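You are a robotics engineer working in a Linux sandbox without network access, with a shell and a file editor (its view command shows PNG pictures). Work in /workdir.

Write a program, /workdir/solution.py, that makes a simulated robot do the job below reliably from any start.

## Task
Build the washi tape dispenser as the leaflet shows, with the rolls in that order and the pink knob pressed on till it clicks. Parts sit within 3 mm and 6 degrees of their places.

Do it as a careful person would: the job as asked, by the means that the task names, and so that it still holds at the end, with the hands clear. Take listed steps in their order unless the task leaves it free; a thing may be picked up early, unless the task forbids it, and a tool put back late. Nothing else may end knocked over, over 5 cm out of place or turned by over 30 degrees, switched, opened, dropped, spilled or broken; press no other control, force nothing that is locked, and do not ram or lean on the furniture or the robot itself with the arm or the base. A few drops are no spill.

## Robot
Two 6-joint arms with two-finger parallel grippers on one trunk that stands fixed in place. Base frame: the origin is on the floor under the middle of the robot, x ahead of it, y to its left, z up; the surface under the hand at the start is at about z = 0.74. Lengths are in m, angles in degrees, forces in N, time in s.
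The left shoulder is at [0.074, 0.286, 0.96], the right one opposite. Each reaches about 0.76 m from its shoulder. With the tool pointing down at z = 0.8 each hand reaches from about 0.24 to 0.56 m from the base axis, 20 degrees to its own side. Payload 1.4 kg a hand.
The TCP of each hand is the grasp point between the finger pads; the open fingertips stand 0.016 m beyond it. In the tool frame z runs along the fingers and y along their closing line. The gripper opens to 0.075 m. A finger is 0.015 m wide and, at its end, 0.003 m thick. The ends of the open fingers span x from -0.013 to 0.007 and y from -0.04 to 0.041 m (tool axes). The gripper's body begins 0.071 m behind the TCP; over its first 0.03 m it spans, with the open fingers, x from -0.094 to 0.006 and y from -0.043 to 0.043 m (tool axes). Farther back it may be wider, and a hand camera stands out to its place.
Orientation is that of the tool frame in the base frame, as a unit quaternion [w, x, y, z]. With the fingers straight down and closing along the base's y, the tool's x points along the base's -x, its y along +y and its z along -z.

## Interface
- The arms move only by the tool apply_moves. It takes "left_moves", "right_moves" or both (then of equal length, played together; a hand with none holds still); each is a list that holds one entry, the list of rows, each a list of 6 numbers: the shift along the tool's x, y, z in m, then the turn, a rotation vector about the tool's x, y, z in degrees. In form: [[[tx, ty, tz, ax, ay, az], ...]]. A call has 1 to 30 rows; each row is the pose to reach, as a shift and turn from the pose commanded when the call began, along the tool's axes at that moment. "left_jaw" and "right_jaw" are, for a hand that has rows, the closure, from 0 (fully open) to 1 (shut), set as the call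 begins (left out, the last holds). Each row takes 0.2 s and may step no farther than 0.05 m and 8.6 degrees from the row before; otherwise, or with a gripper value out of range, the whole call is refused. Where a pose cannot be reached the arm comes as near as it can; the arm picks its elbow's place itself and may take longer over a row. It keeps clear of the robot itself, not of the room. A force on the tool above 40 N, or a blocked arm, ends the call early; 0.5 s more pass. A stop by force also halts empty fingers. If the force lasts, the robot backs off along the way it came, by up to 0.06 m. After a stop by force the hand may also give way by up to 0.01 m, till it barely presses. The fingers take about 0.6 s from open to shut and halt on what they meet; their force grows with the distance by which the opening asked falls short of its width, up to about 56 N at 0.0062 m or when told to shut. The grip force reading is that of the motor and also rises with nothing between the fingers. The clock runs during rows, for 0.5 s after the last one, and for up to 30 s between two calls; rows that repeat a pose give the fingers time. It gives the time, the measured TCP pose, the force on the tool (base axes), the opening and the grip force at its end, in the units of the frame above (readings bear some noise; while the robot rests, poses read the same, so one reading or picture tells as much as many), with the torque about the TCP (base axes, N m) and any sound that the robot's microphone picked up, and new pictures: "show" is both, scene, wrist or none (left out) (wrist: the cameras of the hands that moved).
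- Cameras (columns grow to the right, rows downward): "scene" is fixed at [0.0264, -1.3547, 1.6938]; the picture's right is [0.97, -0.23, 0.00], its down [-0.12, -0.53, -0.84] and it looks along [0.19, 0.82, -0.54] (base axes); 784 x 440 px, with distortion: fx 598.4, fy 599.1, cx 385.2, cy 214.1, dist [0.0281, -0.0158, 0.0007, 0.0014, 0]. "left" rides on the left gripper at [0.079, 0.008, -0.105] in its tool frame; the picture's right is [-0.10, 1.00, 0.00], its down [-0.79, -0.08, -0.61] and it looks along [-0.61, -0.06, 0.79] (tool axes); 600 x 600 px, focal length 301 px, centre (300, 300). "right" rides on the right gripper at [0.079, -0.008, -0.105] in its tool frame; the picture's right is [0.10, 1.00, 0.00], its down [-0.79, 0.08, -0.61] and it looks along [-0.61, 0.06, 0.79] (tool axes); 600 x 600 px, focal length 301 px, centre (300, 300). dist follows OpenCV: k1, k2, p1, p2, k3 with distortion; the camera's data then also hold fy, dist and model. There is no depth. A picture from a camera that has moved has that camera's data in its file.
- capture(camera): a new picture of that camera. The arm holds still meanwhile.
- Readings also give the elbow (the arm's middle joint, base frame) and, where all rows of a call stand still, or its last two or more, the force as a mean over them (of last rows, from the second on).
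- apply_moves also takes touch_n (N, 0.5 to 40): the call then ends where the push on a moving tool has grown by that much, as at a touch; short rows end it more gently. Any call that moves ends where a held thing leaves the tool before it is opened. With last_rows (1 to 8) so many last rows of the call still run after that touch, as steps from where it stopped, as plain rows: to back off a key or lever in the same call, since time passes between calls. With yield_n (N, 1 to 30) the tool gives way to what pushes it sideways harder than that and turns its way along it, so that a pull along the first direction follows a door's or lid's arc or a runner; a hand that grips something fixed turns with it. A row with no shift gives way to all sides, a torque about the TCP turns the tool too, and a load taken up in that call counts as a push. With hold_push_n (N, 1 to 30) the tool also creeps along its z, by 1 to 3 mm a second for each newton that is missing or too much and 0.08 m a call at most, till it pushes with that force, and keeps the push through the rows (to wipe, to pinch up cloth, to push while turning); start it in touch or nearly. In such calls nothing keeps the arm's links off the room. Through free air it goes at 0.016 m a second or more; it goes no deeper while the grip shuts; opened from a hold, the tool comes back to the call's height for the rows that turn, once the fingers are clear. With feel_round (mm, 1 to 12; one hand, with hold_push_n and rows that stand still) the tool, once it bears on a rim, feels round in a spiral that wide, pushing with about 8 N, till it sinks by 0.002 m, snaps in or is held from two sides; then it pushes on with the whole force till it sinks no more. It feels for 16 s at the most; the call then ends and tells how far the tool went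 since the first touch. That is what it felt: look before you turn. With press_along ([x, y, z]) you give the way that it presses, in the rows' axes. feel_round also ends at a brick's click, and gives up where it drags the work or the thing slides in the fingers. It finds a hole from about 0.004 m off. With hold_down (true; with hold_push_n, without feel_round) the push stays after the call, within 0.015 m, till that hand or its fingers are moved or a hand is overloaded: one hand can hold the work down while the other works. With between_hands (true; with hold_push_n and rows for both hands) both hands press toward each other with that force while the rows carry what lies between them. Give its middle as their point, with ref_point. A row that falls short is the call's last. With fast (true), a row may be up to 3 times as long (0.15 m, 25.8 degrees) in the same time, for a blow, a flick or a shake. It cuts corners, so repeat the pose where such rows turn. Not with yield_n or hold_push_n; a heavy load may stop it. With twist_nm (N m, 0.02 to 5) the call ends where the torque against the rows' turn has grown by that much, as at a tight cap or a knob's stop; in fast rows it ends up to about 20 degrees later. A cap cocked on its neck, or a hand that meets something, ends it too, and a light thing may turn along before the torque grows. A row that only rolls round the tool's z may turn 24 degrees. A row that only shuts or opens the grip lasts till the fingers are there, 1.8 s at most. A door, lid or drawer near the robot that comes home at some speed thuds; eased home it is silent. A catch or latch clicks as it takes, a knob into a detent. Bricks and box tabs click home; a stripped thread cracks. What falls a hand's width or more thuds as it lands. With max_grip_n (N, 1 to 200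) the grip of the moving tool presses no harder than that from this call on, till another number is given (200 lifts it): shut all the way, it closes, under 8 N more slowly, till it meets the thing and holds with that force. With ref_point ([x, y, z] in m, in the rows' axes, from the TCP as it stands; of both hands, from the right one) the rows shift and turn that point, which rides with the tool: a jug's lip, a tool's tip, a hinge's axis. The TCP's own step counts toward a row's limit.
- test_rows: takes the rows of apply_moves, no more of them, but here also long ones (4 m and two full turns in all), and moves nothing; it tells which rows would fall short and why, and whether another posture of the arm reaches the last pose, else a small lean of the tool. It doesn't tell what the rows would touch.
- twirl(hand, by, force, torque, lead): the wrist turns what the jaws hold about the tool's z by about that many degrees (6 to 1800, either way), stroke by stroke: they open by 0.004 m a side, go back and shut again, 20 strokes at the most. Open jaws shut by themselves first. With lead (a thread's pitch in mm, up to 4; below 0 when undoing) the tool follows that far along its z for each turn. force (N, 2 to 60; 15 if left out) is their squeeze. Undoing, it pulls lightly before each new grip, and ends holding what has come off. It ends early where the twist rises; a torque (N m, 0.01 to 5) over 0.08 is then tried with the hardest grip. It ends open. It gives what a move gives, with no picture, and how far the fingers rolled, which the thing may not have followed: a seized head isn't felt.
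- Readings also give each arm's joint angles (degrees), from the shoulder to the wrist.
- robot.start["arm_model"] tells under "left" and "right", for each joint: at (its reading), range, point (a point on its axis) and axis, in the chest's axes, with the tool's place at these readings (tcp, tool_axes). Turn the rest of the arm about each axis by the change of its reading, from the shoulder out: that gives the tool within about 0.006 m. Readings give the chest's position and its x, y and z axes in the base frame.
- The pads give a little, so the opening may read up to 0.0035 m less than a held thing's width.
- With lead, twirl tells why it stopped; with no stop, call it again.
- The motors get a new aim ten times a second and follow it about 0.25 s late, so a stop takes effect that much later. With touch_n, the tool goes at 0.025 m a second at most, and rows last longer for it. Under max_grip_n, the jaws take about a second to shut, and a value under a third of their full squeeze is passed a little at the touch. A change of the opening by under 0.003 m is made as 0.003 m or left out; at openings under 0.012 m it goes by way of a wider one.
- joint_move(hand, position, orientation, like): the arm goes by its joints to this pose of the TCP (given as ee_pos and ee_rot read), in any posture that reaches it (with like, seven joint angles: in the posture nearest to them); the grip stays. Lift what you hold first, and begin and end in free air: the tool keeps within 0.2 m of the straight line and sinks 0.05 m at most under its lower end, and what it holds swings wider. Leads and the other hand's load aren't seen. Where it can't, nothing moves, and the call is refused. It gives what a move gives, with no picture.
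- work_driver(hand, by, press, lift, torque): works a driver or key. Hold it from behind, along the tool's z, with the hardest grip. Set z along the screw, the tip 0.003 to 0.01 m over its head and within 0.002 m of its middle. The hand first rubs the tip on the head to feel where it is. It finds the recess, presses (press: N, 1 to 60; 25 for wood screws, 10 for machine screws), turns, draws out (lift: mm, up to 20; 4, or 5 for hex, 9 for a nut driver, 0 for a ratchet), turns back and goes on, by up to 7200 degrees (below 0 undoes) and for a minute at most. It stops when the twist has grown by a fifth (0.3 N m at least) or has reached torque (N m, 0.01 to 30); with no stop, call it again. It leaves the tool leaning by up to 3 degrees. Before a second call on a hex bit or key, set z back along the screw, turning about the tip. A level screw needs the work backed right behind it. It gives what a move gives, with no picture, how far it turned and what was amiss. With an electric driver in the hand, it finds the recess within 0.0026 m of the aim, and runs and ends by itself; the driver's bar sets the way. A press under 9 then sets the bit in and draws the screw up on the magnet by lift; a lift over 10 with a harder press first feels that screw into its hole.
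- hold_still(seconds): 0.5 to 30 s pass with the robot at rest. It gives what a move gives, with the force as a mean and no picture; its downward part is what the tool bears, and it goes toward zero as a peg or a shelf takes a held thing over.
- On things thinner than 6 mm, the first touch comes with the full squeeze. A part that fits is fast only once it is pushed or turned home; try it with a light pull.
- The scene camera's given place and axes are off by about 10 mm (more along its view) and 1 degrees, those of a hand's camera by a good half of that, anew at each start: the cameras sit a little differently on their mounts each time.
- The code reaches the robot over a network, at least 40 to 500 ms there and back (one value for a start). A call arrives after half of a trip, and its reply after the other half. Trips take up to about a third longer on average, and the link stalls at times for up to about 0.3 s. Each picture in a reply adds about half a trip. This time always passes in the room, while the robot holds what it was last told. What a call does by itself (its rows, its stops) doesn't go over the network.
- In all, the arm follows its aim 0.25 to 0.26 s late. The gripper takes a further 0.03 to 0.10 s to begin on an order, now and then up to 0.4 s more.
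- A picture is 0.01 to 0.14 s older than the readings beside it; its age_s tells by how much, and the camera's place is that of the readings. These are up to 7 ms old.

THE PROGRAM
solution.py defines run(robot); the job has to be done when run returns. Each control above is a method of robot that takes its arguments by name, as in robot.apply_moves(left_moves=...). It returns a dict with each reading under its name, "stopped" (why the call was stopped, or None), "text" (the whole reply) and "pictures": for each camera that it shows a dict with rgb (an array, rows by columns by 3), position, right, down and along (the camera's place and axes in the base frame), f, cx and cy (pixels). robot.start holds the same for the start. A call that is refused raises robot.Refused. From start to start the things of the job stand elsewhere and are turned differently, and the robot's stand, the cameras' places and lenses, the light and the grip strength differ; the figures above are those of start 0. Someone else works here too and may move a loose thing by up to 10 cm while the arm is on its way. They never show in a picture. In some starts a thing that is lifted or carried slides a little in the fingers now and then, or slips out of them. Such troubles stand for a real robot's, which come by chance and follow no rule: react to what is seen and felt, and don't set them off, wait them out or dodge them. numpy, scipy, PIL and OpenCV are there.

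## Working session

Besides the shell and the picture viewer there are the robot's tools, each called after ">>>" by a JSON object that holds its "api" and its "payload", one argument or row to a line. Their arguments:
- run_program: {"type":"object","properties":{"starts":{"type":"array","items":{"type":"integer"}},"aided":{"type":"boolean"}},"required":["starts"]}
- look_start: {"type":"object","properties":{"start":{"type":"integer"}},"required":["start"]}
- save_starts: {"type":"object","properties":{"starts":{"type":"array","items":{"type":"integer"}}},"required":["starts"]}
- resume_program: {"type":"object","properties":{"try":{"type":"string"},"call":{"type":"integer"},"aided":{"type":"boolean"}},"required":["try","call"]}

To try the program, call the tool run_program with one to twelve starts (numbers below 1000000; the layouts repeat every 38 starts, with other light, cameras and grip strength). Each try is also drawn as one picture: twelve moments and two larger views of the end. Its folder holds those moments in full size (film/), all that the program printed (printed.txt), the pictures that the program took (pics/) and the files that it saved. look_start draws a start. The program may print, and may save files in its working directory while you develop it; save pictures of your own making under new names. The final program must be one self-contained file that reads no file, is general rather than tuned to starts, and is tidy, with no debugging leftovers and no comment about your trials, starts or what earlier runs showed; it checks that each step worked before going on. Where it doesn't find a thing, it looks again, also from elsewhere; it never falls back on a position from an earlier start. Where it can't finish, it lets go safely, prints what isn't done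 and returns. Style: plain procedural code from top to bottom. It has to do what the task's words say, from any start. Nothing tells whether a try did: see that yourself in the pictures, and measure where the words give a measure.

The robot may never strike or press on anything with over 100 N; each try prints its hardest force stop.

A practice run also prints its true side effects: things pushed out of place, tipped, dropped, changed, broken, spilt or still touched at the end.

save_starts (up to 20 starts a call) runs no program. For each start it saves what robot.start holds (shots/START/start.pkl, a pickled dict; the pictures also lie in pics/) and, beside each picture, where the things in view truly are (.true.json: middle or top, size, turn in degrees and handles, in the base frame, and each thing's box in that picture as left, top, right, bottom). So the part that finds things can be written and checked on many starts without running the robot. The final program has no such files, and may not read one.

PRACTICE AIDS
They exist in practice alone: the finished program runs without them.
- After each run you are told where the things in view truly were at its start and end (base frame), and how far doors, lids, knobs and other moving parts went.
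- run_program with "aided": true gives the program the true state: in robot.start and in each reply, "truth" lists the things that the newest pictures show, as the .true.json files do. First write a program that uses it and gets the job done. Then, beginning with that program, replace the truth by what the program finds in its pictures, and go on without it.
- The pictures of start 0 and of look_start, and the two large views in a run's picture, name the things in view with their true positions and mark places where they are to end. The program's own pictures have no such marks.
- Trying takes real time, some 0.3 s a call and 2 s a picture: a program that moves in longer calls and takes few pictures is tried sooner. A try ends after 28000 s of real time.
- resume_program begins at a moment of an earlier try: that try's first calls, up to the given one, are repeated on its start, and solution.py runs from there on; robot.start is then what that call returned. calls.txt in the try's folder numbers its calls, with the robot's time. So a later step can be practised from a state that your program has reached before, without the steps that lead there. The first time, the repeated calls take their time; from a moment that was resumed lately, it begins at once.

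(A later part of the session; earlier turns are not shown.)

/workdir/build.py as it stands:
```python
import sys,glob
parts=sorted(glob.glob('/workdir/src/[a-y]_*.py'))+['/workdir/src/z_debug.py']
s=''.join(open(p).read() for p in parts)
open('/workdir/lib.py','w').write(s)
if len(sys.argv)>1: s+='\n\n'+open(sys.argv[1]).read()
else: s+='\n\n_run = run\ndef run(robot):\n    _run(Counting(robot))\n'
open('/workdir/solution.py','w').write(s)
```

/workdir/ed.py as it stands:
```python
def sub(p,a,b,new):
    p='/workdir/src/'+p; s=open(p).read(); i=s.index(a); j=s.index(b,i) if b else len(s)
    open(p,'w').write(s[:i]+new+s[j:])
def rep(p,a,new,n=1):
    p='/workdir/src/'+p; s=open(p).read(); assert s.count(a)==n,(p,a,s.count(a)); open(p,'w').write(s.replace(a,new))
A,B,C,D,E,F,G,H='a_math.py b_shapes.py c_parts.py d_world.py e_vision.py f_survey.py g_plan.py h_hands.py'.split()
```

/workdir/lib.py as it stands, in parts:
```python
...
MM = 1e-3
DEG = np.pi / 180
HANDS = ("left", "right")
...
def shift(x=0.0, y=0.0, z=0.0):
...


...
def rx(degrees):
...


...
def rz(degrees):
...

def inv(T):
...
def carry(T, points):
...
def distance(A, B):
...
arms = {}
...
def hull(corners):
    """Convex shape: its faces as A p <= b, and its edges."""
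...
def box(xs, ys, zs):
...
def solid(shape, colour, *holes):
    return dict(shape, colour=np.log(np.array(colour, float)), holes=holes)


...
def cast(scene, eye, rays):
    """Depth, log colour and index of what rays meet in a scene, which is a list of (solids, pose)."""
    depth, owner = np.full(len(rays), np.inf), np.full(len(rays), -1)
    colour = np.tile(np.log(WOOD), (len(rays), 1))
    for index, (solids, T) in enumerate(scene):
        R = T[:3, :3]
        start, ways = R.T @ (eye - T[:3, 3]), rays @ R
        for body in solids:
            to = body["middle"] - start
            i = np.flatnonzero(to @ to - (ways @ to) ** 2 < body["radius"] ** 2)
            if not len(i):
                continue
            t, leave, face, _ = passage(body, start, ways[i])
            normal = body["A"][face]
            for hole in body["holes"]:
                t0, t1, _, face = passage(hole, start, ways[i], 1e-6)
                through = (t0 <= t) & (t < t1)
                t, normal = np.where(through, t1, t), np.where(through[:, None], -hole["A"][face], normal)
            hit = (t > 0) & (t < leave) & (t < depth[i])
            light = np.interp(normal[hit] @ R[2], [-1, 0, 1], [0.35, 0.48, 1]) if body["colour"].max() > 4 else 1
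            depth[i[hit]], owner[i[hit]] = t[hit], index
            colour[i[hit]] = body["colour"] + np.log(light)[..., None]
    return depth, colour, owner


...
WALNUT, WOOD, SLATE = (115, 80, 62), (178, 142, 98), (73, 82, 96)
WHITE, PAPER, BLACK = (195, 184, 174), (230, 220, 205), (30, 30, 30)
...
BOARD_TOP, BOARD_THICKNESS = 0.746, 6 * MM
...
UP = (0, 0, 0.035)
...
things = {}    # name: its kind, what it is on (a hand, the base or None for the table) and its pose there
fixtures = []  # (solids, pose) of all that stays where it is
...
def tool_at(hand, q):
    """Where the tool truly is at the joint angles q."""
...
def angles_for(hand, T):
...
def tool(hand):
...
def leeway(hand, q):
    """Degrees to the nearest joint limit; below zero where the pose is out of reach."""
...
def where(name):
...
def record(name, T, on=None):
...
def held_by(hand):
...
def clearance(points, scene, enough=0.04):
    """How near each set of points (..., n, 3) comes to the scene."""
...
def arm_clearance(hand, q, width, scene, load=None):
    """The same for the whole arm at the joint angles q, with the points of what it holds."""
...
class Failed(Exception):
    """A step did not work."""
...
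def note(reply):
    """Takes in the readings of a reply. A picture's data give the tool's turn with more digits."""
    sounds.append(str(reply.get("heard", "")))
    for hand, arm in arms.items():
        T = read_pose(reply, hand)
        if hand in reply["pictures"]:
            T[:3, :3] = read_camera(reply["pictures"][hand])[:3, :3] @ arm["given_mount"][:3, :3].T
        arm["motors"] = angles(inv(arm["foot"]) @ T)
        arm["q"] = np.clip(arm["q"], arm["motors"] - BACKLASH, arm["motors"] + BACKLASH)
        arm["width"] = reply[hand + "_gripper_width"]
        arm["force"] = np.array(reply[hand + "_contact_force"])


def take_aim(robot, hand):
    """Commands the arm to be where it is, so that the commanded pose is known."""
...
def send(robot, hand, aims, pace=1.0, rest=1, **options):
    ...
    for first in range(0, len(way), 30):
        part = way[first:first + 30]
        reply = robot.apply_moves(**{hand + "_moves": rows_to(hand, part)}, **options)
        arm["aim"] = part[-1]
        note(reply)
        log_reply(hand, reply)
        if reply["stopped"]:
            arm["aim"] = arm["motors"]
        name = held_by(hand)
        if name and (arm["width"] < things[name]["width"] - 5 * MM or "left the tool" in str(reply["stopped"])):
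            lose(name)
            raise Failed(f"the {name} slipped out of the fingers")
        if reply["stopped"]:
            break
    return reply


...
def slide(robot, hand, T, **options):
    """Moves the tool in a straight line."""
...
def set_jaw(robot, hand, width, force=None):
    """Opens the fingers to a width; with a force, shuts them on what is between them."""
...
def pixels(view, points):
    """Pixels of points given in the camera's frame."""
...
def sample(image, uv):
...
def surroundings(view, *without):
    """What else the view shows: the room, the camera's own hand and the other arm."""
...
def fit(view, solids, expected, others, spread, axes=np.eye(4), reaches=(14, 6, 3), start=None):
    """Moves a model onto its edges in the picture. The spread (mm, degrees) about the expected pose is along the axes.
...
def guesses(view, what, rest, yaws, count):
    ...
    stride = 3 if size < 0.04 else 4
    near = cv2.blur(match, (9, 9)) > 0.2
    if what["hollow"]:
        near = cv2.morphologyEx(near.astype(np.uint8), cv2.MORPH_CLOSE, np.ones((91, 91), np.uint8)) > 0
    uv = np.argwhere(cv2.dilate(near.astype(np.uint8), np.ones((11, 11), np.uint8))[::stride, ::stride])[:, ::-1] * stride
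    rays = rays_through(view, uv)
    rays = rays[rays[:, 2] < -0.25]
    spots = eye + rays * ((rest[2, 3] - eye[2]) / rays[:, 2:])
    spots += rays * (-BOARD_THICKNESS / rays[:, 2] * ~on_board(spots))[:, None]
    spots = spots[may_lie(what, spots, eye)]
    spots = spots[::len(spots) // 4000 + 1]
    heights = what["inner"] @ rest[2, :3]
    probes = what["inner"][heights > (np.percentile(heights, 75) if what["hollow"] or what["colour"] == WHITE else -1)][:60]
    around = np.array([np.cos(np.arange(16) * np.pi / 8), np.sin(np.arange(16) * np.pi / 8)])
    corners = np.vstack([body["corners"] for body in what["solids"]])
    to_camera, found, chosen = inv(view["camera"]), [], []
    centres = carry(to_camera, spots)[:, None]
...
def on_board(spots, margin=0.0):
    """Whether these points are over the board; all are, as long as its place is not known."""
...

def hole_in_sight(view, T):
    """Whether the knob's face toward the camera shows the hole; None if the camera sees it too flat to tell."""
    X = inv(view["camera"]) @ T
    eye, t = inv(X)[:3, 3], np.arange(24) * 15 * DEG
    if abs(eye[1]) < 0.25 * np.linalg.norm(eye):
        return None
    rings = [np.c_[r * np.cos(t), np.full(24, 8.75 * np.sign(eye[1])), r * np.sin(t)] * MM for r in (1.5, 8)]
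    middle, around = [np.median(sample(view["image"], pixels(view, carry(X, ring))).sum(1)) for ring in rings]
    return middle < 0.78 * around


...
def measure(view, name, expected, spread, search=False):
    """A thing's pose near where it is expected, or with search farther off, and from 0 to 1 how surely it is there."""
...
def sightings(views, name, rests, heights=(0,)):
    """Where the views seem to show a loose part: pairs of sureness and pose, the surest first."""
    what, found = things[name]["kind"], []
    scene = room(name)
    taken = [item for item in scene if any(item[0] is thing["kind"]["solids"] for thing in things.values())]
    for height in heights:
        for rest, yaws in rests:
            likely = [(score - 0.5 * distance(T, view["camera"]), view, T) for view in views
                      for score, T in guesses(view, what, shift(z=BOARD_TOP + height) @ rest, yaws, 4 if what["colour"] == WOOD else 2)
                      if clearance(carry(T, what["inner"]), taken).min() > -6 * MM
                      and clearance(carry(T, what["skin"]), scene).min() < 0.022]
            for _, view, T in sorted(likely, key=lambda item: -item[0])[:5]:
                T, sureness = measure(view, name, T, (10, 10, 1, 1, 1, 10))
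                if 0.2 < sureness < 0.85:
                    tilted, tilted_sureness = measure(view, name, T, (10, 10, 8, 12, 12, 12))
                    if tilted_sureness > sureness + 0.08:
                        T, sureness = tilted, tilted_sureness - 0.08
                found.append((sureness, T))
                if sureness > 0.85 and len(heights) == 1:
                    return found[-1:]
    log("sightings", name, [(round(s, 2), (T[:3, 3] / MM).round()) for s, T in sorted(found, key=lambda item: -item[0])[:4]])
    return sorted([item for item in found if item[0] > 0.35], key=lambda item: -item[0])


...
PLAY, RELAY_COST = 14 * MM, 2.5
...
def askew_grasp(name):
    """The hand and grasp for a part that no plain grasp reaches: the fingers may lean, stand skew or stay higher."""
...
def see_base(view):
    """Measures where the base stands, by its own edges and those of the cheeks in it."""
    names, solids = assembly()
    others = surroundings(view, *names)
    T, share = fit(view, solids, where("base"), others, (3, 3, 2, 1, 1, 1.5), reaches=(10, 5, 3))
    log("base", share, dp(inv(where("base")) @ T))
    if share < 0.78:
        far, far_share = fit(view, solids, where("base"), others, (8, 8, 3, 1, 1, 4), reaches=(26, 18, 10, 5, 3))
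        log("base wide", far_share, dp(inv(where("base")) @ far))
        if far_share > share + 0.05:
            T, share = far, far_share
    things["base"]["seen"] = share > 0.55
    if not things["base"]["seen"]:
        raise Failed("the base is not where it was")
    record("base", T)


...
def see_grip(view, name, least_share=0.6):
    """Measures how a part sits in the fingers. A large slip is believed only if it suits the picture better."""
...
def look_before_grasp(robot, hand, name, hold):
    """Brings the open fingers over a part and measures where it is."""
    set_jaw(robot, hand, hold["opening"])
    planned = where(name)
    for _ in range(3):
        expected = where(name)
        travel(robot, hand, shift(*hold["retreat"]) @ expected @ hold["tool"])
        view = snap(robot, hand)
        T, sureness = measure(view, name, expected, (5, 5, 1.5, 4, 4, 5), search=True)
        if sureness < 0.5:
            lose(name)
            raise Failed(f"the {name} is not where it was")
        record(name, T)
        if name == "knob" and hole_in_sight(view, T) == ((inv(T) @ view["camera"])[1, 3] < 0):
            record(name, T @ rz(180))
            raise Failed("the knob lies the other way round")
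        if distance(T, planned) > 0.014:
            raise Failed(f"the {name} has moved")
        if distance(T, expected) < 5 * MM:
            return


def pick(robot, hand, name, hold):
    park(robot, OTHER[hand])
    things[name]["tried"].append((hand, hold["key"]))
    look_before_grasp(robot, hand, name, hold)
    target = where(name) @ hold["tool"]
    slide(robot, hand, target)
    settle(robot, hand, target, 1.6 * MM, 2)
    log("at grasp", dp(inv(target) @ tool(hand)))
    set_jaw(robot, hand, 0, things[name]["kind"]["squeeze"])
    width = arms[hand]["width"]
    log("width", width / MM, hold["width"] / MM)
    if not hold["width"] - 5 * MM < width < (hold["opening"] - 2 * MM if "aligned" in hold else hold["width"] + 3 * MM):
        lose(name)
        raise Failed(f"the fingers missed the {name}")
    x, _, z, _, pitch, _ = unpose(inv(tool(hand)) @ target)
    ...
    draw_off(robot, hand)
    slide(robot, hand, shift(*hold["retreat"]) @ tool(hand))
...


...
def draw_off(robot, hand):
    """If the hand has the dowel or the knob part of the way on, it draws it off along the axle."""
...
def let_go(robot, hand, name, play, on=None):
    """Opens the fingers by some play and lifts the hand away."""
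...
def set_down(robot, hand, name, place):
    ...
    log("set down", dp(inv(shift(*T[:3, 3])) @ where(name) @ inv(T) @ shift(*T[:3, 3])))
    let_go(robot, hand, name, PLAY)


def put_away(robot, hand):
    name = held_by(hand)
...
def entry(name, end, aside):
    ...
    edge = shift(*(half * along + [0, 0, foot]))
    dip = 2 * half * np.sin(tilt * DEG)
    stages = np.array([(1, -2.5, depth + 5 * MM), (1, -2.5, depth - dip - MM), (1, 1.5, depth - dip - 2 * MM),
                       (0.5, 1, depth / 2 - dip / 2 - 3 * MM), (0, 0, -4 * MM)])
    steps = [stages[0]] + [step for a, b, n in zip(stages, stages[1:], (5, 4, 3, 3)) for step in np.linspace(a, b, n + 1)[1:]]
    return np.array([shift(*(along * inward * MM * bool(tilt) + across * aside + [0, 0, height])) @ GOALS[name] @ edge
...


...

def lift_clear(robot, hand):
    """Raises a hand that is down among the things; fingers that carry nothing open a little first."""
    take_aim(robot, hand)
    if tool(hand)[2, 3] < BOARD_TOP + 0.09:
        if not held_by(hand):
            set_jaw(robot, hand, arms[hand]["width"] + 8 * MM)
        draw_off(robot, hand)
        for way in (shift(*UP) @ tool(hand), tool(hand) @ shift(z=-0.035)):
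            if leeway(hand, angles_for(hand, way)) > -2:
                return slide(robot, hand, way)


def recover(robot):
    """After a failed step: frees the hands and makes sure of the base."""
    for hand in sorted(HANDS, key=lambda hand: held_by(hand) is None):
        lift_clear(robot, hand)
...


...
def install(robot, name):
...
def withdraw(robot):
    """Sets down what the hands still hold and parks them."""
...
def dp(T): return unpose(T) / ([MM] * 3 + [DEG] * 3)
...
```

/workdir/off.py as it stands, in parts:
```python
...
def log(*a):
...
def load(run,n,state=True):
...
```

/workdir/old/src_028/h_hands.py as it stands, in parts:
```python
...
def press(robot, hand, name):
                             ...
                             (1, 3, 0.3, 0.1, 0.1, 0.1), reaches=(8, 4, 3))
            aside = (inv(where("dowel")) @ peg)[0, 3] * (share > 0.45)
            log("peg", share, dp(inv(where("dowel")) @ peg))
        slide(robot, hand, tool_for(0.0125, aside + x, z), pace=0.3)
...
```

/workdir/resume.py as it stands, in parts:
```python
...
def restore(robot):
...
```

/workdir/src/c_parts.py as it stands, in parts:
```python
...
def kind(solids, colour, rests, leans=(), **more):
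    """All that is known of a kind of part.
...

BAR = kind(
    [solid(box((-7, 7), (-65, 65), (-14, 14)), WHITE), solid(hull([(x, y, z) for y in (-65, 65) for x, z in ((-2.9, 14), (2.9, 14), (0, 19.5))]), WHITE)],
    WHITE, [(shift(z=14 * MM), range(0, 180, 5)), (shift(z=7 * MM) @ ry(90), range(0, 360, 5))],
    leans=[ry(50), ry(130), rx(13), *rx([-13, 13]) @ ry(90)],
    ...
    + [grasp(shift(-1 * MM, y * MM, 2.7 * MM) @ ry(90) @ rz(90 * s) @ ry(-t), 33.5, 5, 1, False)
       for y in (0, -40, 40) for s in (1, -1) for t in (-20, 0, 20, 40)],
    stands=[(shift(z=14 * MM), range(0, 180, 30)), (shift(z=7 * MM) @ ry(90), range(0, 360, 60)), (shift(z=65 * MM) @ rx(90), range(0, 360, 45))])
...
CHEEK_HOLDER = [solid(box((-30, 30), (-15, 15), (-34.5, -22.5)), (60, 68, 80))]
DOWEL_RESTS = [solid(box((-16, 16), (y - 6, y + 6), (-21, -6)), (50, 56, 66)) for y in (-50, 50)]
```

View /workdir/v/m.jpg

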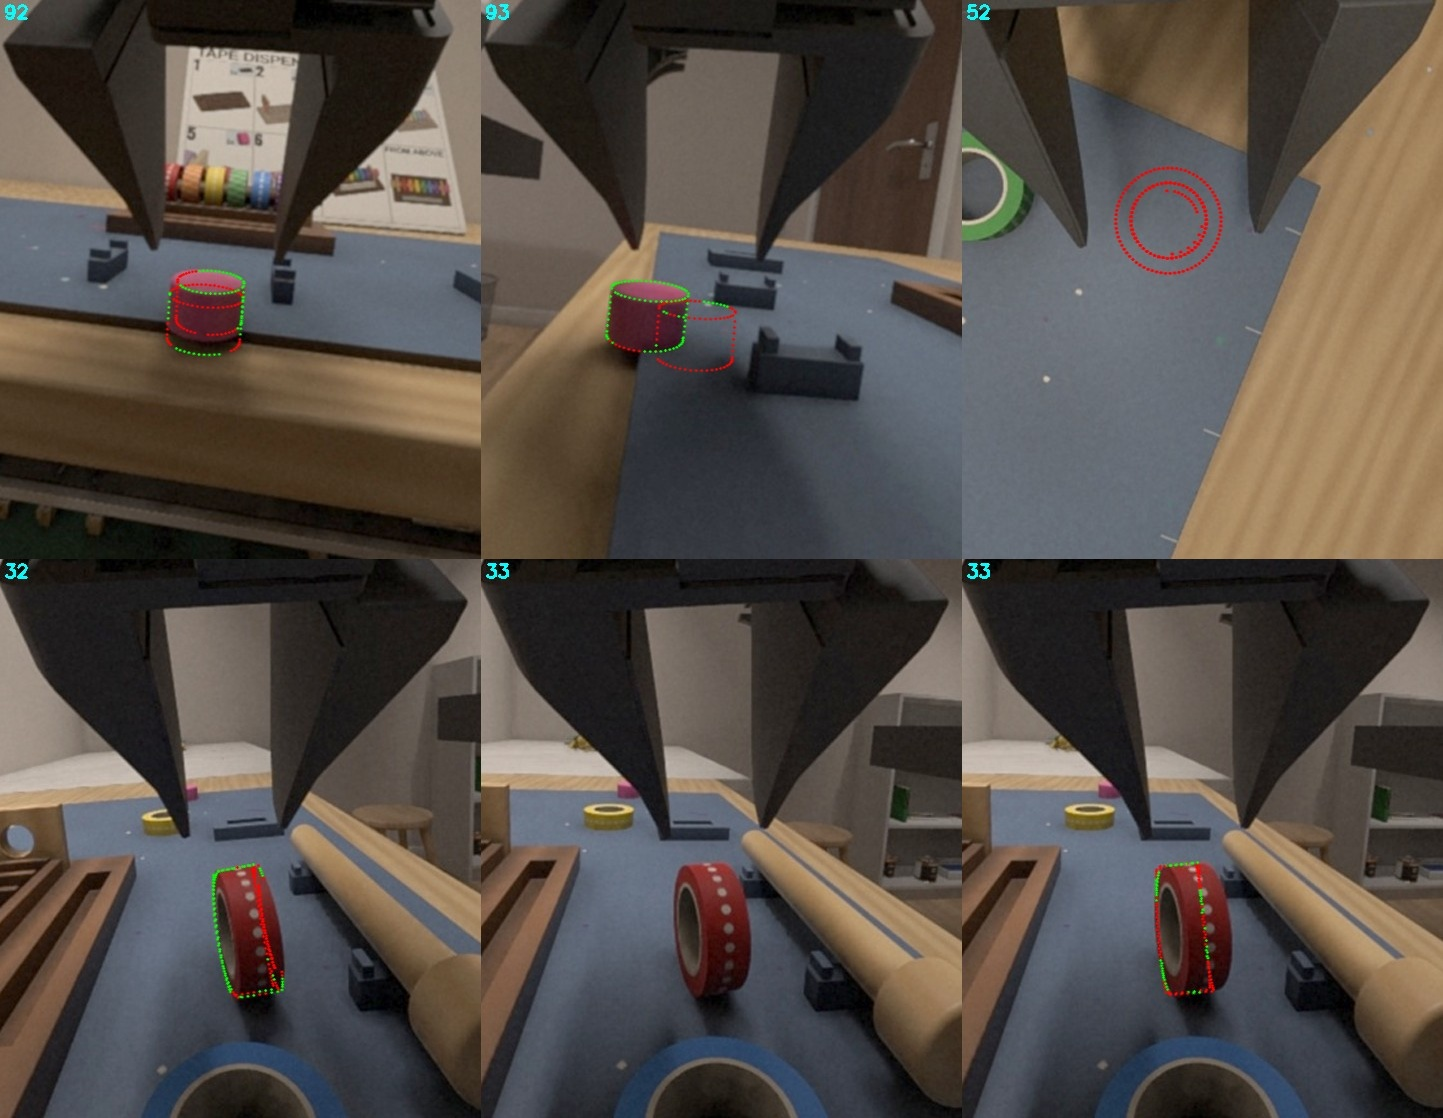

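```bash
cd /workdir && python3 - <<'E'
exec(open('/workdir/ed.py').read())
# shading
rep(B,"""    return dict(shape, colour=np.log(np.array(colour, float)), holes=holes)""","""    return dict(shape, colour=np.log(np.array(colour, float)), holes=holes, shaded=colour != BLACK)""")
rep(B,"""if body["colour"].max() > 4 else 1""","""if body["shaded"] else 1""")
rep(C,"""BAR = kind(
    [solid(box((-7, 7), (-65, 65), (-14, 14)), WHITE), solid(hull([(x, y, z) for y in (-65, 65) for x, z in ((-2.9, 14), (2.9, 14), (0, 19.5))]), WHITE)],
""","""BAR_BODY = solid(box((-7, 7), (-65, 65), (-14, 14)), WHITE)
BAR_RIDGE = hull([(x, y, z) for y in (-65, 65) for x, z in ((-2.9, 14), (2.9, 14), (0, 19.5))])
LYING_BAR = [BAR_BODY, solid(BAR_RIDGE, 0.75 * np.array(WHITE))]
BAR = kind(
    [BAR_BODY, dict(solid(BAR_RIDGE, WHITE), shaded=False)],
""")
rep(B,"shaded=colour != BLACK","shaded=max(colour) > 55")
rep(C,"for y in (0, -40, 40) for s in (1, -1) for t in (-20, 0, 20, 40)]","for y in (0, -40, 40) for s in (1, -1) for t in (-30, -15, 0, 20, 40)]")
rep(E,"~on_board(spots))","~on_board(spots, 8 * MM))")
sub(E,"def hole_in_sight",None,'''def turned_round(view, name, T):
    """The knob and the lying bar look much the same either way round. Returns the other way's pose if that is the true one."""
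    X = inv(view["camera"]) @ T
    eye, t = inv(X)[:3, 3], np.arange(24) * 15 * DEG
    if name == "knob" and abs(eye[1]) > 0.25 * np.linalg.norm(eye):
        rings = [np.c_[r * np.cos(t), np.full(24, 8.75 * np.sign(eye[1])), r * np.sin(t)] * MM for r in (1.5, 8)]
        middle, around = [np.median(sample(view["image"], pixels(view, carry(X, ring))).sum(1)) for ring in rings]
        if (middle < 0.78 * around) == (eye[1] < 0):
            return T @ rz(180)
    if name == "bar" and T[2, 2] < 0.7:
        (_, share), (other, other_share) = [fit(view, LYING_BAR, U, surroundings(view, name), (2, 2, 1, 2, 2, 2), reaches=(5, 3))
                                            for U in (T, T @ shift(z=5.5 * MM) @ rx(180))]
        log("ridge", share, other_share)
        if other_share > share + 0.03:
            return other
    return None
''')
sub(H,"""        if name == "knob" and hole_in_sight""","        if distance(T, planned)",'''        other_way = turned_round(view, name, T)
        if other_way is not None:
            record(name, other_way)
            raise Failed(f"the {name} lies the other way round")
''')
# duplicates
rep(F,"if clearance(carry(T, what[\"inner\"]), taken).min() > -6 * MM","if (clearance(carry(T, what[\"inner\"]), taken) < 0).mean() < 0.3")
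# out of reach
rep(D,"""        name = held_by(hand)
        if name and (arm""","""        if "out of reach" in reply["text"]:
            take_aim(robot, hand)
            raise Failed("out of reach")
        name = held_by(hand)
        if name and (arm""")
rep(H,"""    log("at grasp", dp(inv(target) @ tool(hand)))
""","""    log("at grasp", dp(inv(target) @ tool(hand)))
    if distance(target, tool(hand)) > 7 * MM:
        raise Failed(f"the fingers do not get round the {name}")
""")
rep(H,"share > 0.55\n    if not things","share > 0.45\n    if not things")
# set down
rep(H,"""    let_go(robot, hand, name, PLAY)


def put_away""","""    if (where(name) - T)[2, 3] > 8 * MM:
        fixtures.append((BUMP, shift(*T[:2, 3], BOARD_TOP)))
        raise Failed(f"something lies where the {name} was to be set down")
    let_go(robot, hand, name, PLAY)


def put_away""")
rep(C,"DOWEL_RESTS =","BUMP = [solid(box((-25, 25), (-25, 25), (0, 8)), SLATE)]\nDOWEL_RESTS =")
sub(H,"    dip = 2 * half","    steps = [stages[0]]",'''    sunk, past = depth - min(2 * half * np.sin(tilt * DEG) + MM, 6 * MM), (1.5, 4.5)[axis]
    stages = np.array([(1, -2.5, depth + 5 * MM), (1, -2.5, sunk), (1, past, sunk - MM), (0.5, 0.7 * past, sunk / 2 - 2.5 * MM), (0, 0, -4 * MM)])
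''')
E
python3 build.py; cat > /tmp/t1.py <<'E'
exec(open('/workdir/off.py').read())
VERB=True
FLIP=shift(z=5.5*MM)@rx(180)
for run,n in (('033_start6',0),('031_start6',7),('031_start6',14)):
    load('033_start6',0); T=where('bar'); v=load(run,n,False); v['camera']=tool_at(v['hand'],v['q'])@arms[v['hand']]['mount']
    for X in (T,T@FLIP):
        U,s=measure(v,'bar',X,(5,5,1.5,4,4,5)); print(turned_round(v,'bar',U) is not None)
for run,ns in (('031_start2',(131,132)),('031_start4',(99,100,102,103)),('031_start29',(98,99,101,102))):
    for n in ns: v=load(run,n); see_grip(v,'bar')
load('031_start6',93)
for a in arms.values(): a['q']=a['park']
for dx in (-8,0,3,8):
    t=time.time(); T=where('bar'); things['bar']['pose']=shift(dx*MM)@T@FLIP; askew_grasp('bar'); things['bar']['pose']=T
E
python3 /tmp/t1.py | cut -c1-130; grep -n "1 \* BOARD\|colour" src/c_parts.py | tail -3
```

```text
measure bar 0.92 0.9 1.0 [ 0.52 -2.07  0.05] [0.46 0.66 0.06]
ridge 0.34 0.71
True
measure bar 1.0 0.97 1.0 [ 1.06 -1.27  0.1 ] [-0.21  0.57 -0.47]
ridge 0.71 0.34
False
measure bar 0.96 1.0 1.0 [ 1.56 -0.81  0.13] [ 1.03 -0.2  -0.47]
ridge 0.39 0.77
True
measure bar 1.0 1.0 1.0 [ 1.18 -1.86  0.12] [ 0.76 -0.24 -1.12]
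ridge 0.7 0.39
False
measure bar 0.0 0.0 0.0 [0. 0. 0.] [0. 0. 0.]
ridge 0.0 0.0
False
measure bar 0.0 0.0 0.0 [0. 0. 0.] [0. 0. 0.]
ridge 0.0 0.0
False
grip bar 0.9 [ 0.25 -0.02 -0.01 -0.01  0.09 -0.09]
grip wide bar 0.9 [ 0.26 -0.03 -0.02 -0.01  0.1  -0.09]
grip bar 0.89 [ 0.26 -0.03 -0.05 -0.03  0.13 -0.03]
grip wide bar 0.89 [ 0.26 -0.04 -0.09 -0.03  0.15 -0.03]
grip bar 0.74 [-1.54 -0.53 -0.84 -0.96  1.3   0.31]
grip wide bar 0.85 [-1.95 -0.58 -0.52 -0.87  1.18  0.4 ]
grip bar 0.55 [ 0.29  0.02 -0.38  0.13  0.25 -0.16]
grip wide bar 0.59 [ 2.04  0.07 -1.01  0.23 -0.26 -0.37]
grip bar 0.8 [-0.04  0.09  0.17  0.05 -0.12 -0.15]
grip wide bar 0.8 [-0.06  0.1   0.23  0.06 -0.16 -0.16]
grip bar 0.55 [ 0.18  0.   -0.35  0.04  0.3  -0.1 ]
grip wide bar 0.61 [ 1.62  0.06 -0.52  0.19 -0.42 -0.27]
grip bar 0.6 [ 0.33  0.05  0.08  0.08 -0.2  -0.07]
grip wide bar 0.77 [ 1.36  0.11 -0.87 -0.15 -3.66  0.08]
grip bar 0.63 [ 0.33  0.11  0.13  0.14 -0.17 -0.49]
grip wide bar 0.64 [ 0.29  0.08  0.19  0.11 -0.18 -0.47]
grip bar 0.88 [ 0.12  0.11 -0.47  0.19  0.12 -0.61]
grip wide bar 0.9 [ 0.36  0.05 -0.97  0.1   0.18 -0.55]
grip bar 0.64 [ 0.51  0.07  0.19 -0.03 -0.25 -0.08]
grip wide bar 0.63 [ 0.53  0.06  0.19 -0.02 -0.26 -0.11]
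askew bar left 24.85 0 45 0.0 -6.93 33.5 [ 180.98    7.43  758.39   55.56 -140.5    17.58]
askew bar right 9.34 0 45 0.0 -2.44 33.5 [ 188.6     0.38  758.53  -59.62 -140.74  -17.8 ]
askew bar right 7.42 0 45 0.0 -0.79 33.5 [ 191.6     0.38  758.53  -59.62 -140.74  -17.8 ]
askew bar right 6.56 0 45 3.0 2.88 33.5 [ 196.6     0.38  761.53  -59.62 -140.74  -17.8 ]
71:    [solid(drum(22.5, -7.5, 7.5), colour, drum(16.1, -7.5, 7.5)), solid(drum(16.1, -7.5, 7.5), WHITE, drum(14.4, -7.5, 7.5))],
72:    colour, [(shift(z=7.5 * MM) @ rx(-90), [0]), (shift(z=22.5 * MM), range(0, 180, 15))], leans=rx([-70, -45, -20]),
78:    for name, colour in ROLL_COLOURS.items()}
```

```bash
cd /workdir && sed -i 's/other_share > share + 0.03/other_share > share + 0.08/' src/e_vision.py && cat > exp/bar.py <<'E'
def run(robot):
    robot=restore(robot); things['base']['seen']=True
    for hand in HANDS: take_aim(robot,hand)
    try: install(robot,'bar')
    except Failed as why: log('GAVE UP',why)
    withdraw(robot)
E
python3 resume.py 031_start6 state344 exp/bar.py
```

```text
calls None
```

>>> {"api": "resume_program", "payload": {
  "try": "031_start6",
  "call": 344
}}

```text
start 6: the program ran to its end; ended at 733 s after 87 calls; force stops 0; side effects: none; picture: runs/035_start6/film.png
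truly, at the start (base frame, m): dispenser cheek middle [0.29, 0.15, 0.773], turned -90.0 degrees; dispenser cheek middle [0.29, -0.19, 0.773], turned -90.0 degrees; patterned roll middle [0.463, -0.35, 0.753], turned -159.0 degrees; patterned roll middle [0.496, 0.136, 0.753], turned -124.0 degrees; patterned roll middle [0.354, -0.262, 0.753], turned -111.0 degrees; patterned roll middle [0.502, 0.322, 0.753], turned -45.0 degrees; patterned roll middle [0.523, -0.154, 0.753], turned -111.0 degrees; patterned roll middle [0.241, 0.214, 0.753], turned -170.0 degrees; dowel middle [0.263, -0.019, 0.767], turned 0.0 degrees; tear bar middle [0.192, 0.006, 0.747], turned -91.0 degrees; end knob middle [0.235, -0.181, 0.755], turned -90.0 degrees; taping board middle [0.38, -0.02, 0.751], turned -90.0 degrees; dispenser base middle [0.426, -0.02, 0.76], turned -90.0 degrees
truly, at the end (base frame, m): dispenser cheek middle [0.441, 0.052, 0.777], turned -90.0 degrees; dispenser cheek middle [0.441, -0.093, 0.777], turned -90.0 degrees; patterned roll middle [0.44, 0.032, 0.784], turned -1.0 degrees; patterned roll middle [0.439, 0.011, 0.784], turned -1.0 degrees; patterned roll middle [0.441, -0.01, 0.784], turned -2.0 degrees; patterned roll middle [0.439, -0.031, 0.784], turned 0.0 degrees; patterned roll middle [0.44, -0.052, 0.784], turned 179.0 degrees; patterned roll middle [0.441, -0.073, 0.784], turned 0.0 degrees; dowel middle [0.441, -0.017, 0.783], turned 0.0 degrees; tear bar middle [0.192, 0.006, 0.747], turned -91.0 degrees; end knob middle [0.44, -0.109, 0.783], turned 0.0 degrees
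```

```bash
cd /workdir && grep -v "measure\|base\|grip wide" runs/035_start6/log.txt | cut -c1-170 | head -70
```

```text
[2 0s 5r] plan bar left 0 inf 5.09 [295. 255. 760.   0.   0.   0.]
[2 0s 5r] askew bar right 9.49 0 45 0.0 -2.54 33.5 [ 188.5     0.38  758.52  -59.62 -140.74  -17.8 ]
[6 686s 14r] VIEW 0 right
[6 686s 14r] ridge 0.32 0.79
[6 686s 14r] FAILED the bar lies the other way round
[10 689s 16r] TEXT right ["right hand out of reach, approached as far as the arm can: row 1 (row 1: the arm would meet the robot's body; short by 0.011 m and 0.0 degrees)
[11 689s 16r] FAILED out of reach
[15 692s 18r] TEXT right ["right hand out of reach, approached as far as the arm can: row 1 (row 1: the arm would meet the robot's body; short by 0.02 m and 0.0 degrees)"
[16 692s 18r] FAILED out of reach
[20 694s 19r] TEXT right ["right hand out of reach, approached as far as the arm can: row 1 (row 1: the arm would meet the robot's body; short by 0.022 m and 0.0 degrees)
[21 694s 19r] FAILED out of reach
[25 697s 21r] TEXT right ["right hand out of reach, approached as far as the arm can: row 1 (row 1: the arm would meet the robot's body; short by 0.02 m and 0.0 degrees)"
[26 697s 21r] FAILED out of reach
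[30 700s 23r] TEXT right ["right hand out of reach, approached as far as the arm can: row 1 (row 1: the arm would meet the robot's body; short by 0.02 m and 0.0 degrees)"
[31 700s 23r] FAILED out of reach
[35 702s 25r] TEXT right ["right hand out of reach, approached as far as the arm can: row 1 (row 1: the arm would meet the robot's body; short by 0.02 m and 0.0 degrees)"
[36 702s 26r] FAILED out of reach
[40 705s 28r] TEXT right ["right hand out of reach, approached as far as the arm can: row 1 (row 1: the arm would meet the robot's body; short by 0.02 m and 0.0 degrees)"
[41 705s 28r] FAILED out of reach
[45 708s 30r] TEXT right ["right hand out of reach, approached as far as the arm can: row 1 (row 1: the arm would meet the robot's body; short by 0.02 m and 0.0 degrees)"
[46 708s 30r] FAILED out of reach
[50 710s 32r] TEXT right ["right hand out of reach, approached as far as the arm can: row 1 (row 1: the arm would meet the robot's body; short by 0.021 m and 0.0 degrees)
[51 710s 32r] FAILED out of reach
[55 713s 34r] TEXT right ["right hand out of reach, approached as far as the arm can: row 1 (row 1: the arm would meet the robot's body; short by 0.021 m and 0.0 degrees)
[56 713s 34r] FAILED out of reach
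[60 716s 36r] TEXT right ["right hand out of reach, approached as far as the arm can: row 1 (row 1: the arm would meet the robot's body; short by 0.02 m and 0.0 degrees)"
[61 716s 36r] FAILED out of reach
[65 718s 38r] TEXT right ["right hand out of reach, approached as far as the arm can: row 1 (row 1: the arm would meet the robot's body; short by 0.019 m and 0.0 degrees)
[66 718s 38r] FAILED out of reach
[70 721s 40r] TEXT right ["right hand out of reach, approached as far as the arm can: row 1 (row 1: the arm would meet the robot's body; short by 0.02 m and 0.0 degrees)"
[71 721s 41r] FAILED out of reach
[75 724s 43r] TEXT right ["right hand out of reach, approached as far as the arm can: row 1 (row 1: the arm would meet the robot's body; short by 0.021 m and 0.0 degrees)
[76 724s 43r] FAILED out of reach
[80 726s 45r] TEXT right ["right hand out of reach, approached as far as the arm can: row 1 (row 1: the arm would meet the robot's body; short by 0.021 m and 0.0 degrees)
[81 726s 45r] FAILED out of reach
[81 726s 45r] GAVE UP out of reach
[85 729s 47r] TEXT right ["right hand out of reach, approached as far as the arm can: row 1 (row 1: the arm would meet the robot's body; short by 0.021 m and 0.0 degrees)
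[86 729s 47r] FAILED out of reach
```

```bash
cd /workdir && python3 - <<'E'
exec(open('/workdir/ed.py').read())
rep(D,"""        arm["force"] = np.array(reply[hand + "_contact_force"])
""","""        arm["squeeze"] = reply[hand + "_grasp_force"]
        arm["force"] = np.array(reply[hand + "_contact_force"])
""")
sub(H,"def lift_clear(","def recover(",'''def lift_clear(robot, hand):
    """Raises a hand that is down among the things or close to the trunk. Fingers shut on what they do not carry open first."""
    arm = arms[hand]
    take_aim(robot, hand)
    cramped = arm_clearance(hand, arm["q"], arm["width"], fixtures[:1]) < 0.01
    if cramped or tool(hand)[2, 3] < BOARD_TOP + 0.09:
        if arm["squeeze"] > 3 and not held_by(hand):
            set_jaw(robot, hand, arm["width"] + 8 * MM)
        draw_off(robot, hand)
        for way in (shift(0.03 * cramped, 0, 0.035) @ tool(hand), tool(hand) @ shift(z=-0.035)):
            if leeway(hand, angles_for(hand, way)) > -2:
                return slide(robot, hand, way)


''')
E
python3 resume.py 031_start6 state344 exp/bar.py
```

```text
calls None
```

>>> {"api": "resume_program", "payload": {
  "try": "031_start6",
  "call": 344
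}}

```text
start 6: the program ran to its end; ended at 1023 s after 176 calls; force stops 0; side effects: none; picture: runs/036_start6/film.png
truly, at the start (base frame, m): dispenser cheek middle [0.29, 0.15, 0.773], turned -90.0 degrees; dispenser cheek middle [0.29, -0.19, 0.773], turned -90.0 degrees; patterned roll middle [0.463, -0.35, 0.753], turned -159.0 degrees; patterned roll middle [0.496, 0.136, 0.753], turned -124.0 degrees; patterned roll middle [0.354, -0.262, 0.753], turned -111.0 degrees; patterned roll middle [0.502, 0.322, 0.753], turned -45.0 degrees; patterned roll middle [0.523, -0.154, 0.753], turned -111.0 degrees; patterned roll middle [0.241, 0.214, 0.753], turned -170.0 degrees; dowel middle [0.263, -0.019, 0.767], turned 0.0 degrees; tear bar middle [0.192, 0.006, 0.747], turned -91.0 degrees; end knob middle [0.235, -0.181, 0.755], turned -90.0 degrees; taping board middle [0.38, -0.02, 0.751], turned -90.0 degrees; dispenser base middle [0.426, -0.02, 0.76], turned -90.0 degrees
truly, at the end (base frame, m): dispenser cheek middle [0.441, 0.052, 0.777], turned -90.0 degrees; dispenser cheek middle [0.441, -0.093, 0.777], turned -90.0 degrees; patterned roll middle [0.44, 0.032, 0.784], turned -1.0 degrees; patterned roll middle [0.439, 0.011, 0.784], turned -1.0 degrees; patterned roll middle [0.441, -0.01, 0.784], turned -2.0 degrees; patterned roll middle [0.439, -0.031, 0.784], turned 0.0 degrees; patterned roll middle [0.44, -0.052, 0.784], turned 179.0 degrees; patterned roll middle [0.441, -0.073, 0.784], turned 0.0 degrees; dowel middle [0.441, -0.017, 0.783], turned 0.0 degrees; tear bar middle [0.496, -0.308, 0.811], turned 15.0 degrees; end knob middle [0.44, -0.109, 0.783], turned 0.0 degrees
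```

```bash
cd /workdir && grep -v "measure\|base\|grip wide" runs/036_start6/log.txt | cut -c1-170 | head -60
```

```text
[2 0s 4r] plan bar left 0 inf 5.09 [295. 255. 760.   0.   0.   0.]
[2 0s 5r] askew bar right 9.49 0 45 0.0 -2.54 33.5 [ 188.5     0.38  758.52  -59.62 -140.74  -17.8 ]
[6 686s 13r] VIEW 0 right
[6 686s 13r] ridge 0.33 0.78
[6 686s 13r] FAILED the bar lies the other way round
[9 689s 17r] plan bar left 0 inf 5.09 [295. 255. 760.   0.   0.   0.]
[9 689s 18r] askew bar left 9.32 0 45 6.0 -0.82 33.5 [ 189.36    7.9   762.89   55.78 -141.35   17.38]
[13 702s 26r] VIEW 1 left
[13 702s 26r] ridge 0.7 0.32
[14 703s 26r] TEXT left ["left hand out of reach, approached as far as the arm can: row 2 (row 2: the arm would meet the robot's body; short by 0.008 m and 0.0 degrees)"]
[15 703s 27r] FAILED out of reach
[18 706s 32r] plan bar left 0 inf 5.09 [295. 255. 760.   0.   0.   0.]
[18 706s 33r] askew bar right 11.01 8 45 3.0 -2.36 33.5 [ 189.5     1.3   760.75  -60.77 -137.43   -9.09]
[22 720s 43r] VIEW 2 right
[22 720s 43r] ridge 0.71 0.31
[23 721s 44r] TEXT right ["right hand out of reach, approached as far as the arm can: row 2 (row 2: the arm would meet the robot's body; short by 0.019 m and 1.0 degrees)
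[24 721s 44r] FAILED out of reach
[27 725s 49r] plan bar left 0 inf 5.09 [295. 255. 760.   0.   0.   0.]
[27 725s 50r] askew bar left 10.4 8 25 0.0 -3.22 33.5 [ 188.01    7.92  757.91   80.95 -126.17   14.1 ]
[31 739s 59r] VIEW 3 left
[31 739s 59r] ridge 0.63 0.23
[32 740s 60r] TEXT left ["left hand out of reach, approached as far as the arm can: row 2 (row 2: the arm would meet the robot's body; short by 0.019 m and 1.0 degrees)"]
[33 740s 61r] FAILED out of reach
[36 743s 66r] plan bar left 0 inf 5.09 [295. 255. 760.   0.   0.   0.]
[36 743s 66r] askew bar right 10.9 0 45 3.0 -1.75 33.5 [ 188.54    0.57  760.93  -59.18 -139.76  -17.83]
[40 758s 76r] VIEW 4 right
[40 758s 76r] ridge 0.76 0.33
[41 758s 77r] TEXT right ["right hand out of reach, approached as far as the arm can: row 1 (row 1: the arm would meet the robot's body; short by 0.004 m and 0.0 degrees)
[42 758s 77r] FAILED out of reach
[45 762s 82r] plan bar left 0 inf 5.09 [295. 255. 760.   0.   0.   0.]
[45 762s 83r] askew bar left 11.39 8 45 0.0 -2.79 33.5 [ 189.56    1.77  757.53  -61.06 -137.21   -9.08]
[49 775s 92r] VIEW 5 left
[49 775s 92r] ridge 0.77 0.25
[52 779s 96r] at grasp [  3.36  -1.2  -10.06  -0.29  -0.15  -0.  ]
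[52 779s 96r] FAILED the fingers do not get round the bar
[55 781s 101r] plan bar left 0 inf 5.09 [295. 255. 760.   0.   0.   0.]
[55 781s 102r] askew bar left 11.31 0 45 3.0 -2.16 33.5 [ 188.17    8.77  762.69   56.31 -140.58   16.44]
[58 790s 108r] VIEW 6 left
[58 790s 108r] ridge 0.7 0.35
[59 791s 109r] TEXT left ["left hand out of reach, approached as far as the arm can: row 2 (row 2: the arm would meet the robot's body; short by 0.005 m and 0.0 degrees)"
[60 791s 109r] FAILED out of reach
[63 793s 115r] plan bar left 0 inf 5.09 [295. 255. 760.   0.   0.   0.]
[63 793s 116r] askew bar right 11.99 8 45 3.0 -1.99 33.5 [ 189.79    1.59  761.26  -60.64 -137.3    -8.82]
[68 808s 125r] VIEW 7 right
[68 808s 125r] ridge 0.71 0.3
[69 809s 126r] TEXT right ["right hand out of reach, approached as far as the arm can: row 2 (row 2: the arm would meet the robot's body; short by 0.007 m and 0.0 degrees
[70 809s 127r] FAILED out of reach
[73 812s 132r] plan bar left 0 inf 5.09 [295. 255. 760.   0.   0.   0.]
[73 812s 133r] askew bar right 10.39 8 25 0.0 -2.89 33.5 [ 189.64    5.06  757.73   80.32 -126.29   13.86]
[76 822s 139r] VIEW 8 right
[76 822s 139r] ridge 0.57 0.48
[77 823s 140r] TEXT right ["right hand out of reach, approached as far as the arm can: row 1 (row 1: the arm would meet the robot's body; short by 0.008 m and 2.0 degrees
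[78 823s 140r] FAILED out of reach
[80 823s 144r] plan bar left 0 inf 5.09 [295. 255. 760.   0.   0.   0.]
[80 823s 145r] askew bar left 10.54 0 35 0.0 -3.6 33.5 [ 188.25    3.03  759.76   68.18 -137.04   17.76]
[84 838s 153r] VIEW 9 left
[84 838s 153r] ridge 0.74 0.32
[85 840s 153r] TEXT left ["left hand out of reach, approached as far as the arm can: row 2 (row 2: the arm would meet the robot's body; short by 0.011 m and 1.0 degrees)"
[86 840s 154r] FAILED out of reach
[89 842s 159r] plan bar left 0 inf 5.09 [295. 255. 760.   0.   0.   0.]
```

```bash
cd /workdir && grep -v "measure\|base\|grip wide\|TEXT" runs/036_start6/log.txt | cut -c1-150 | tail -n +53 | head -70; grep "^5[0-2] \|^4[89] " runs/036_start6/moves.txt | cut -c1-200
```

```text
[89 842s 159r] askew bar right 11.14 0 45 3.0 -0.47 33.5 [ 191.     -2.46  760.99  -59.54 -140.21  -19.42]
[93 857s 168r] VIEW 10 right
[93 857s 168r] ridge 0.77 0.33
[95 858s 170r] FAILED out of reach
[98 861s 174r] plan bar left 0 inf 5.09 [295. 255. 760.   0.   0.   0.]
[98 861s 175r] askew bar left 11.33 0 45 6.0 0.61 33.5 [ 190.53    5.05  763.8    55.01 -141.86   17.68]
[102 874s 184r] VIEW 11 left
[102 874s 184r] ridge 0.7 0.34
[105 878s 187r] at grasp [ 3.95  3.48 -1.77 -0.98  1.03 -0.82]
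[106 880s 190r] width 28.1 33.5
[106 880s 190r] FAILED the fingers missed the bar
[113 889s 198r] VIEW 12 left
[115 893s 202r] VIEW 13 left
[117 898s 206r] VIEW 14 left
[117 898s 207r] agreed bar 0 0.22 [ 189.7     1.53  747.25 -129.8     2.43  123.46]
[117 898s 207r] agreed bar 0 0.0 [387.89 -26.   764.71   0.39  -0.09  -0.66]
[117 898s 210r] sightings bar [(0.75, array([186.,   9., 745.])), (0.67, array([ 157., -172.,  755.])), (0.66, array([173., -11., 747.])), (0.17, arra
[117 898s 210r] agreed bar 1 0.95 [ 169.42  -11.58  748.36 -106.14   41.68  101.86]
[117 898s 210r] agreed bar 1 0.36 [ 156.76 -171.95  755.6     2.66   -4.41   -3.42]
[117 898s 210r] agreed bar 1 0.53 [164.62  -7.24 746.92  31.68  84.93 -33.15]
[117 898s 213r] plan bar left 0 inf 5.09 [295. 255. 760.   0.   0.   0.]
[117 898s 214r] askew bar right 5.17 8 0 3.0 -1.38 33.5 [ 196.36   21.54  761.78   68.05 -147.92    3.2 ]
[121 914s 225r] VIEW 15 right
[121 914s 225r] ridge 0.69 0.51
[124 918s 228r] at grasp [ 0.6   1.34 -5.22 -0.28 -0.2  -0.02]
[125 920s 232r] width 31.5 33.5
[129 928s 242r] VIEW 16 right
[129 928s 242r] grip bar 0.4 [ 0.51 -1.05 -0.15  0.15  0.37  0.88]
[130 930s 244r] set down [-2.62 -1.4   2.17 -0.34  0.6   0.17]
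[132 932s 248r] plan bar right 40 0.51 6.68 [ 400.   -270.    811.     41.77 -100.84 -100.84]
[135 938s 253r] VIEW 17 right
[135 938s 253r] ridge 0.99 0.65
[138 942s 257r] at grasp [ 1.35  0.32 -0.61 -0.12  0.46 -0.36]
[139 944s 260r] width 31.9 33.5
[143 952s 269r] VIEW 18 right
[143 952s 269r] grip bar 0.52 [-0.62  0.06  1.3   0.13 -0.66 -0.06]
[144 953s 271r] set down [ 1.38  0.28  0.39  0.06 -0.78 -0.2 ]
[146 955s 276r] plan bar right 28 0.73 2.14 None
[150 968s 290r] VIEW 19 right
[150 968s 290r] FAILED the bar is not where it was
[155 976s 297r] VIEW 20 right
[157 980s 301r] VIEW 21 right
[159 987s 307r] VIEW 22 right
[159 987s 307r] agreed bar 0 0.02 [ 401.38 -269.72  811.39  -85.21  -35.64   34.45]
[159 987s 307r] agreed bar 0 0.0 [387.89 -26.   764.71   0.39  -0.09  -0.66]
[159 987s 310r] agreed bar 1 0.97 [ 430.72 -295.15  752.     97.88   40.96 -101.27]
[159 987s 313r] plan bar right 66 1.23 7.7 [ 490.   -315.    811.     84.92  -35.18  -35.18]
[162 999s 322r] VIEW 23 right
[162 999s 322r] ridge 0.98 0.66
[165 1003s 326r] at grasp [ 0.78 -0.79 -0.54  0.2   0.29  0.17]
[166 1005s 329r] width 32.1 33.5
[170 1014s 340r] VIEW 24 right
[170 1014s 340r] grip bar 0.34 [-1.65 -0.13  1.66  0.52  1.09  0.75]
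[171 1015s 341r] set down [-0.28 -0.89  0.71 -0.17  0.05 -0.16]
[173 1017s 343r] GAVE UP the bar does not get to its place
48 left -58.47 63.62 62.93 81.3 -12.33 5.78 0.08 0.79 -0.7 0.18 0.07 0.2 -0.8 2.3 1.2 -0.02 0.01 0.05 200.95 -8.77 789.65 68.4 0.0
49 left -58.43 63.5 62.95 81.23 -12.17 5.82 0.04 0.91 -0.72 0.25 -0.08 0.16 -1.3 1.5 1.4 0.0 0.0 0.0 201.53 -8.98 790.05 68.4 0.1
50 left -58.71 63.26 69.04 75.9 -13.18 6.24 -0.1 1.45 1.32 -2.05 -0.63 -0.26 2.8 -3.0 4.7 0.1 -0.2 -0.13 190.96 0.26 769.97 68.4 0.1
51 left -58.44 63.14 69.33 75.79 -13.3 5.89 0.21 1.52 1.08 -1.96 -0.63 -0.31 1.0 -1.4 3.1 0.09 -0.07 -0.02 190.6 1.01 769.98 68.4 0.0
52 left -58.43 63.14 69.34 75.79 -13.29 5.87 0.24 1.51 1.1 -1.96 -0.66 -0.35 1.4 -1.5 4.9 0.09 -0.16 -0.05 190.7 1.11 769.99 68.3 0.0
```

```bash
cd /workdir && python3 show.py 036_start6 3 0.8 16 17 18 19 23 24; grep "grip" runs/036_start6/log.txt | cut -c1-120;  grep "^14[0-9] " runs/036_start6/moves.txt | cut -d' ' -f1,2,15-
```

```text
[129 928s 242r] grip bar 0.4 [ 0.51 -1.05 -0.15  0.15  0.37  0.88]
[129 928s 242r] grip wide bar 0.87 [ 6.11 -0.1  -2.12  1.26 -6.08 -0.66]
[143 952s 269r] grip bar 0.52 [-0.62  0.06  1.3   0.13 -0.66 -0.06]
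[143 952s 269r] grip wide bar 0.36 [-3.41  0.26 -8.11  0.07 10.64  0.07]
[170 1014s 340r] grip bar 0.34 [-1.65 -0.13  1.66  0.52  1.09  0.75]
[170 1014s 340r] grip wide bar 0.33 [-4.81  0.08  2.56  0.3   6.28 -0.51]
140 right 0.2 0.0 -1.0 -0.03 -0.02 0.01 293.98 -294.64 799.91 31.9 42.3
141 right 0.6 -1.0 0.2 -0.01 0.04 -0.02 388.61 -276.68 859.84 31.9 42.6
142 right -0.2 -0.5 0.2 0.0 0.05 0.0 388.39 -277.49 829.52 31.9 43.0
143 right -0.5 0.1 0.2 0.05 0.03 -0.01 388.39 -277.49 829.42 31.9 42.7
144 right -0.4 -0.7 2.2 0.01 0.05 -0.01 390.91 -276.25 815.63 31.9 42.3
145 right 0.3 0.4 2.0 0.02 0.01 0.02 389.87 -276.03 814.86 45.9 0.1
146 right -0.1 0.7 -0.4 -0.02 -0.02 0.01 389.44 -275.55 848.81 45.9 0.1
147 right 1.1 0.0 0.2 0.0 -0.02 -0.01 389.41 -276.11 849.69 32.1 32.2
148 right -0.9 -0.3 0.4 0.01 0.01 -0.02 352.22 -215.34 905.96 32.1 31.5
149 right 0.1 0.5 0.5 0.01 0.03 -0.01 387.88 -256.87 882.07 32.1 31.8
```

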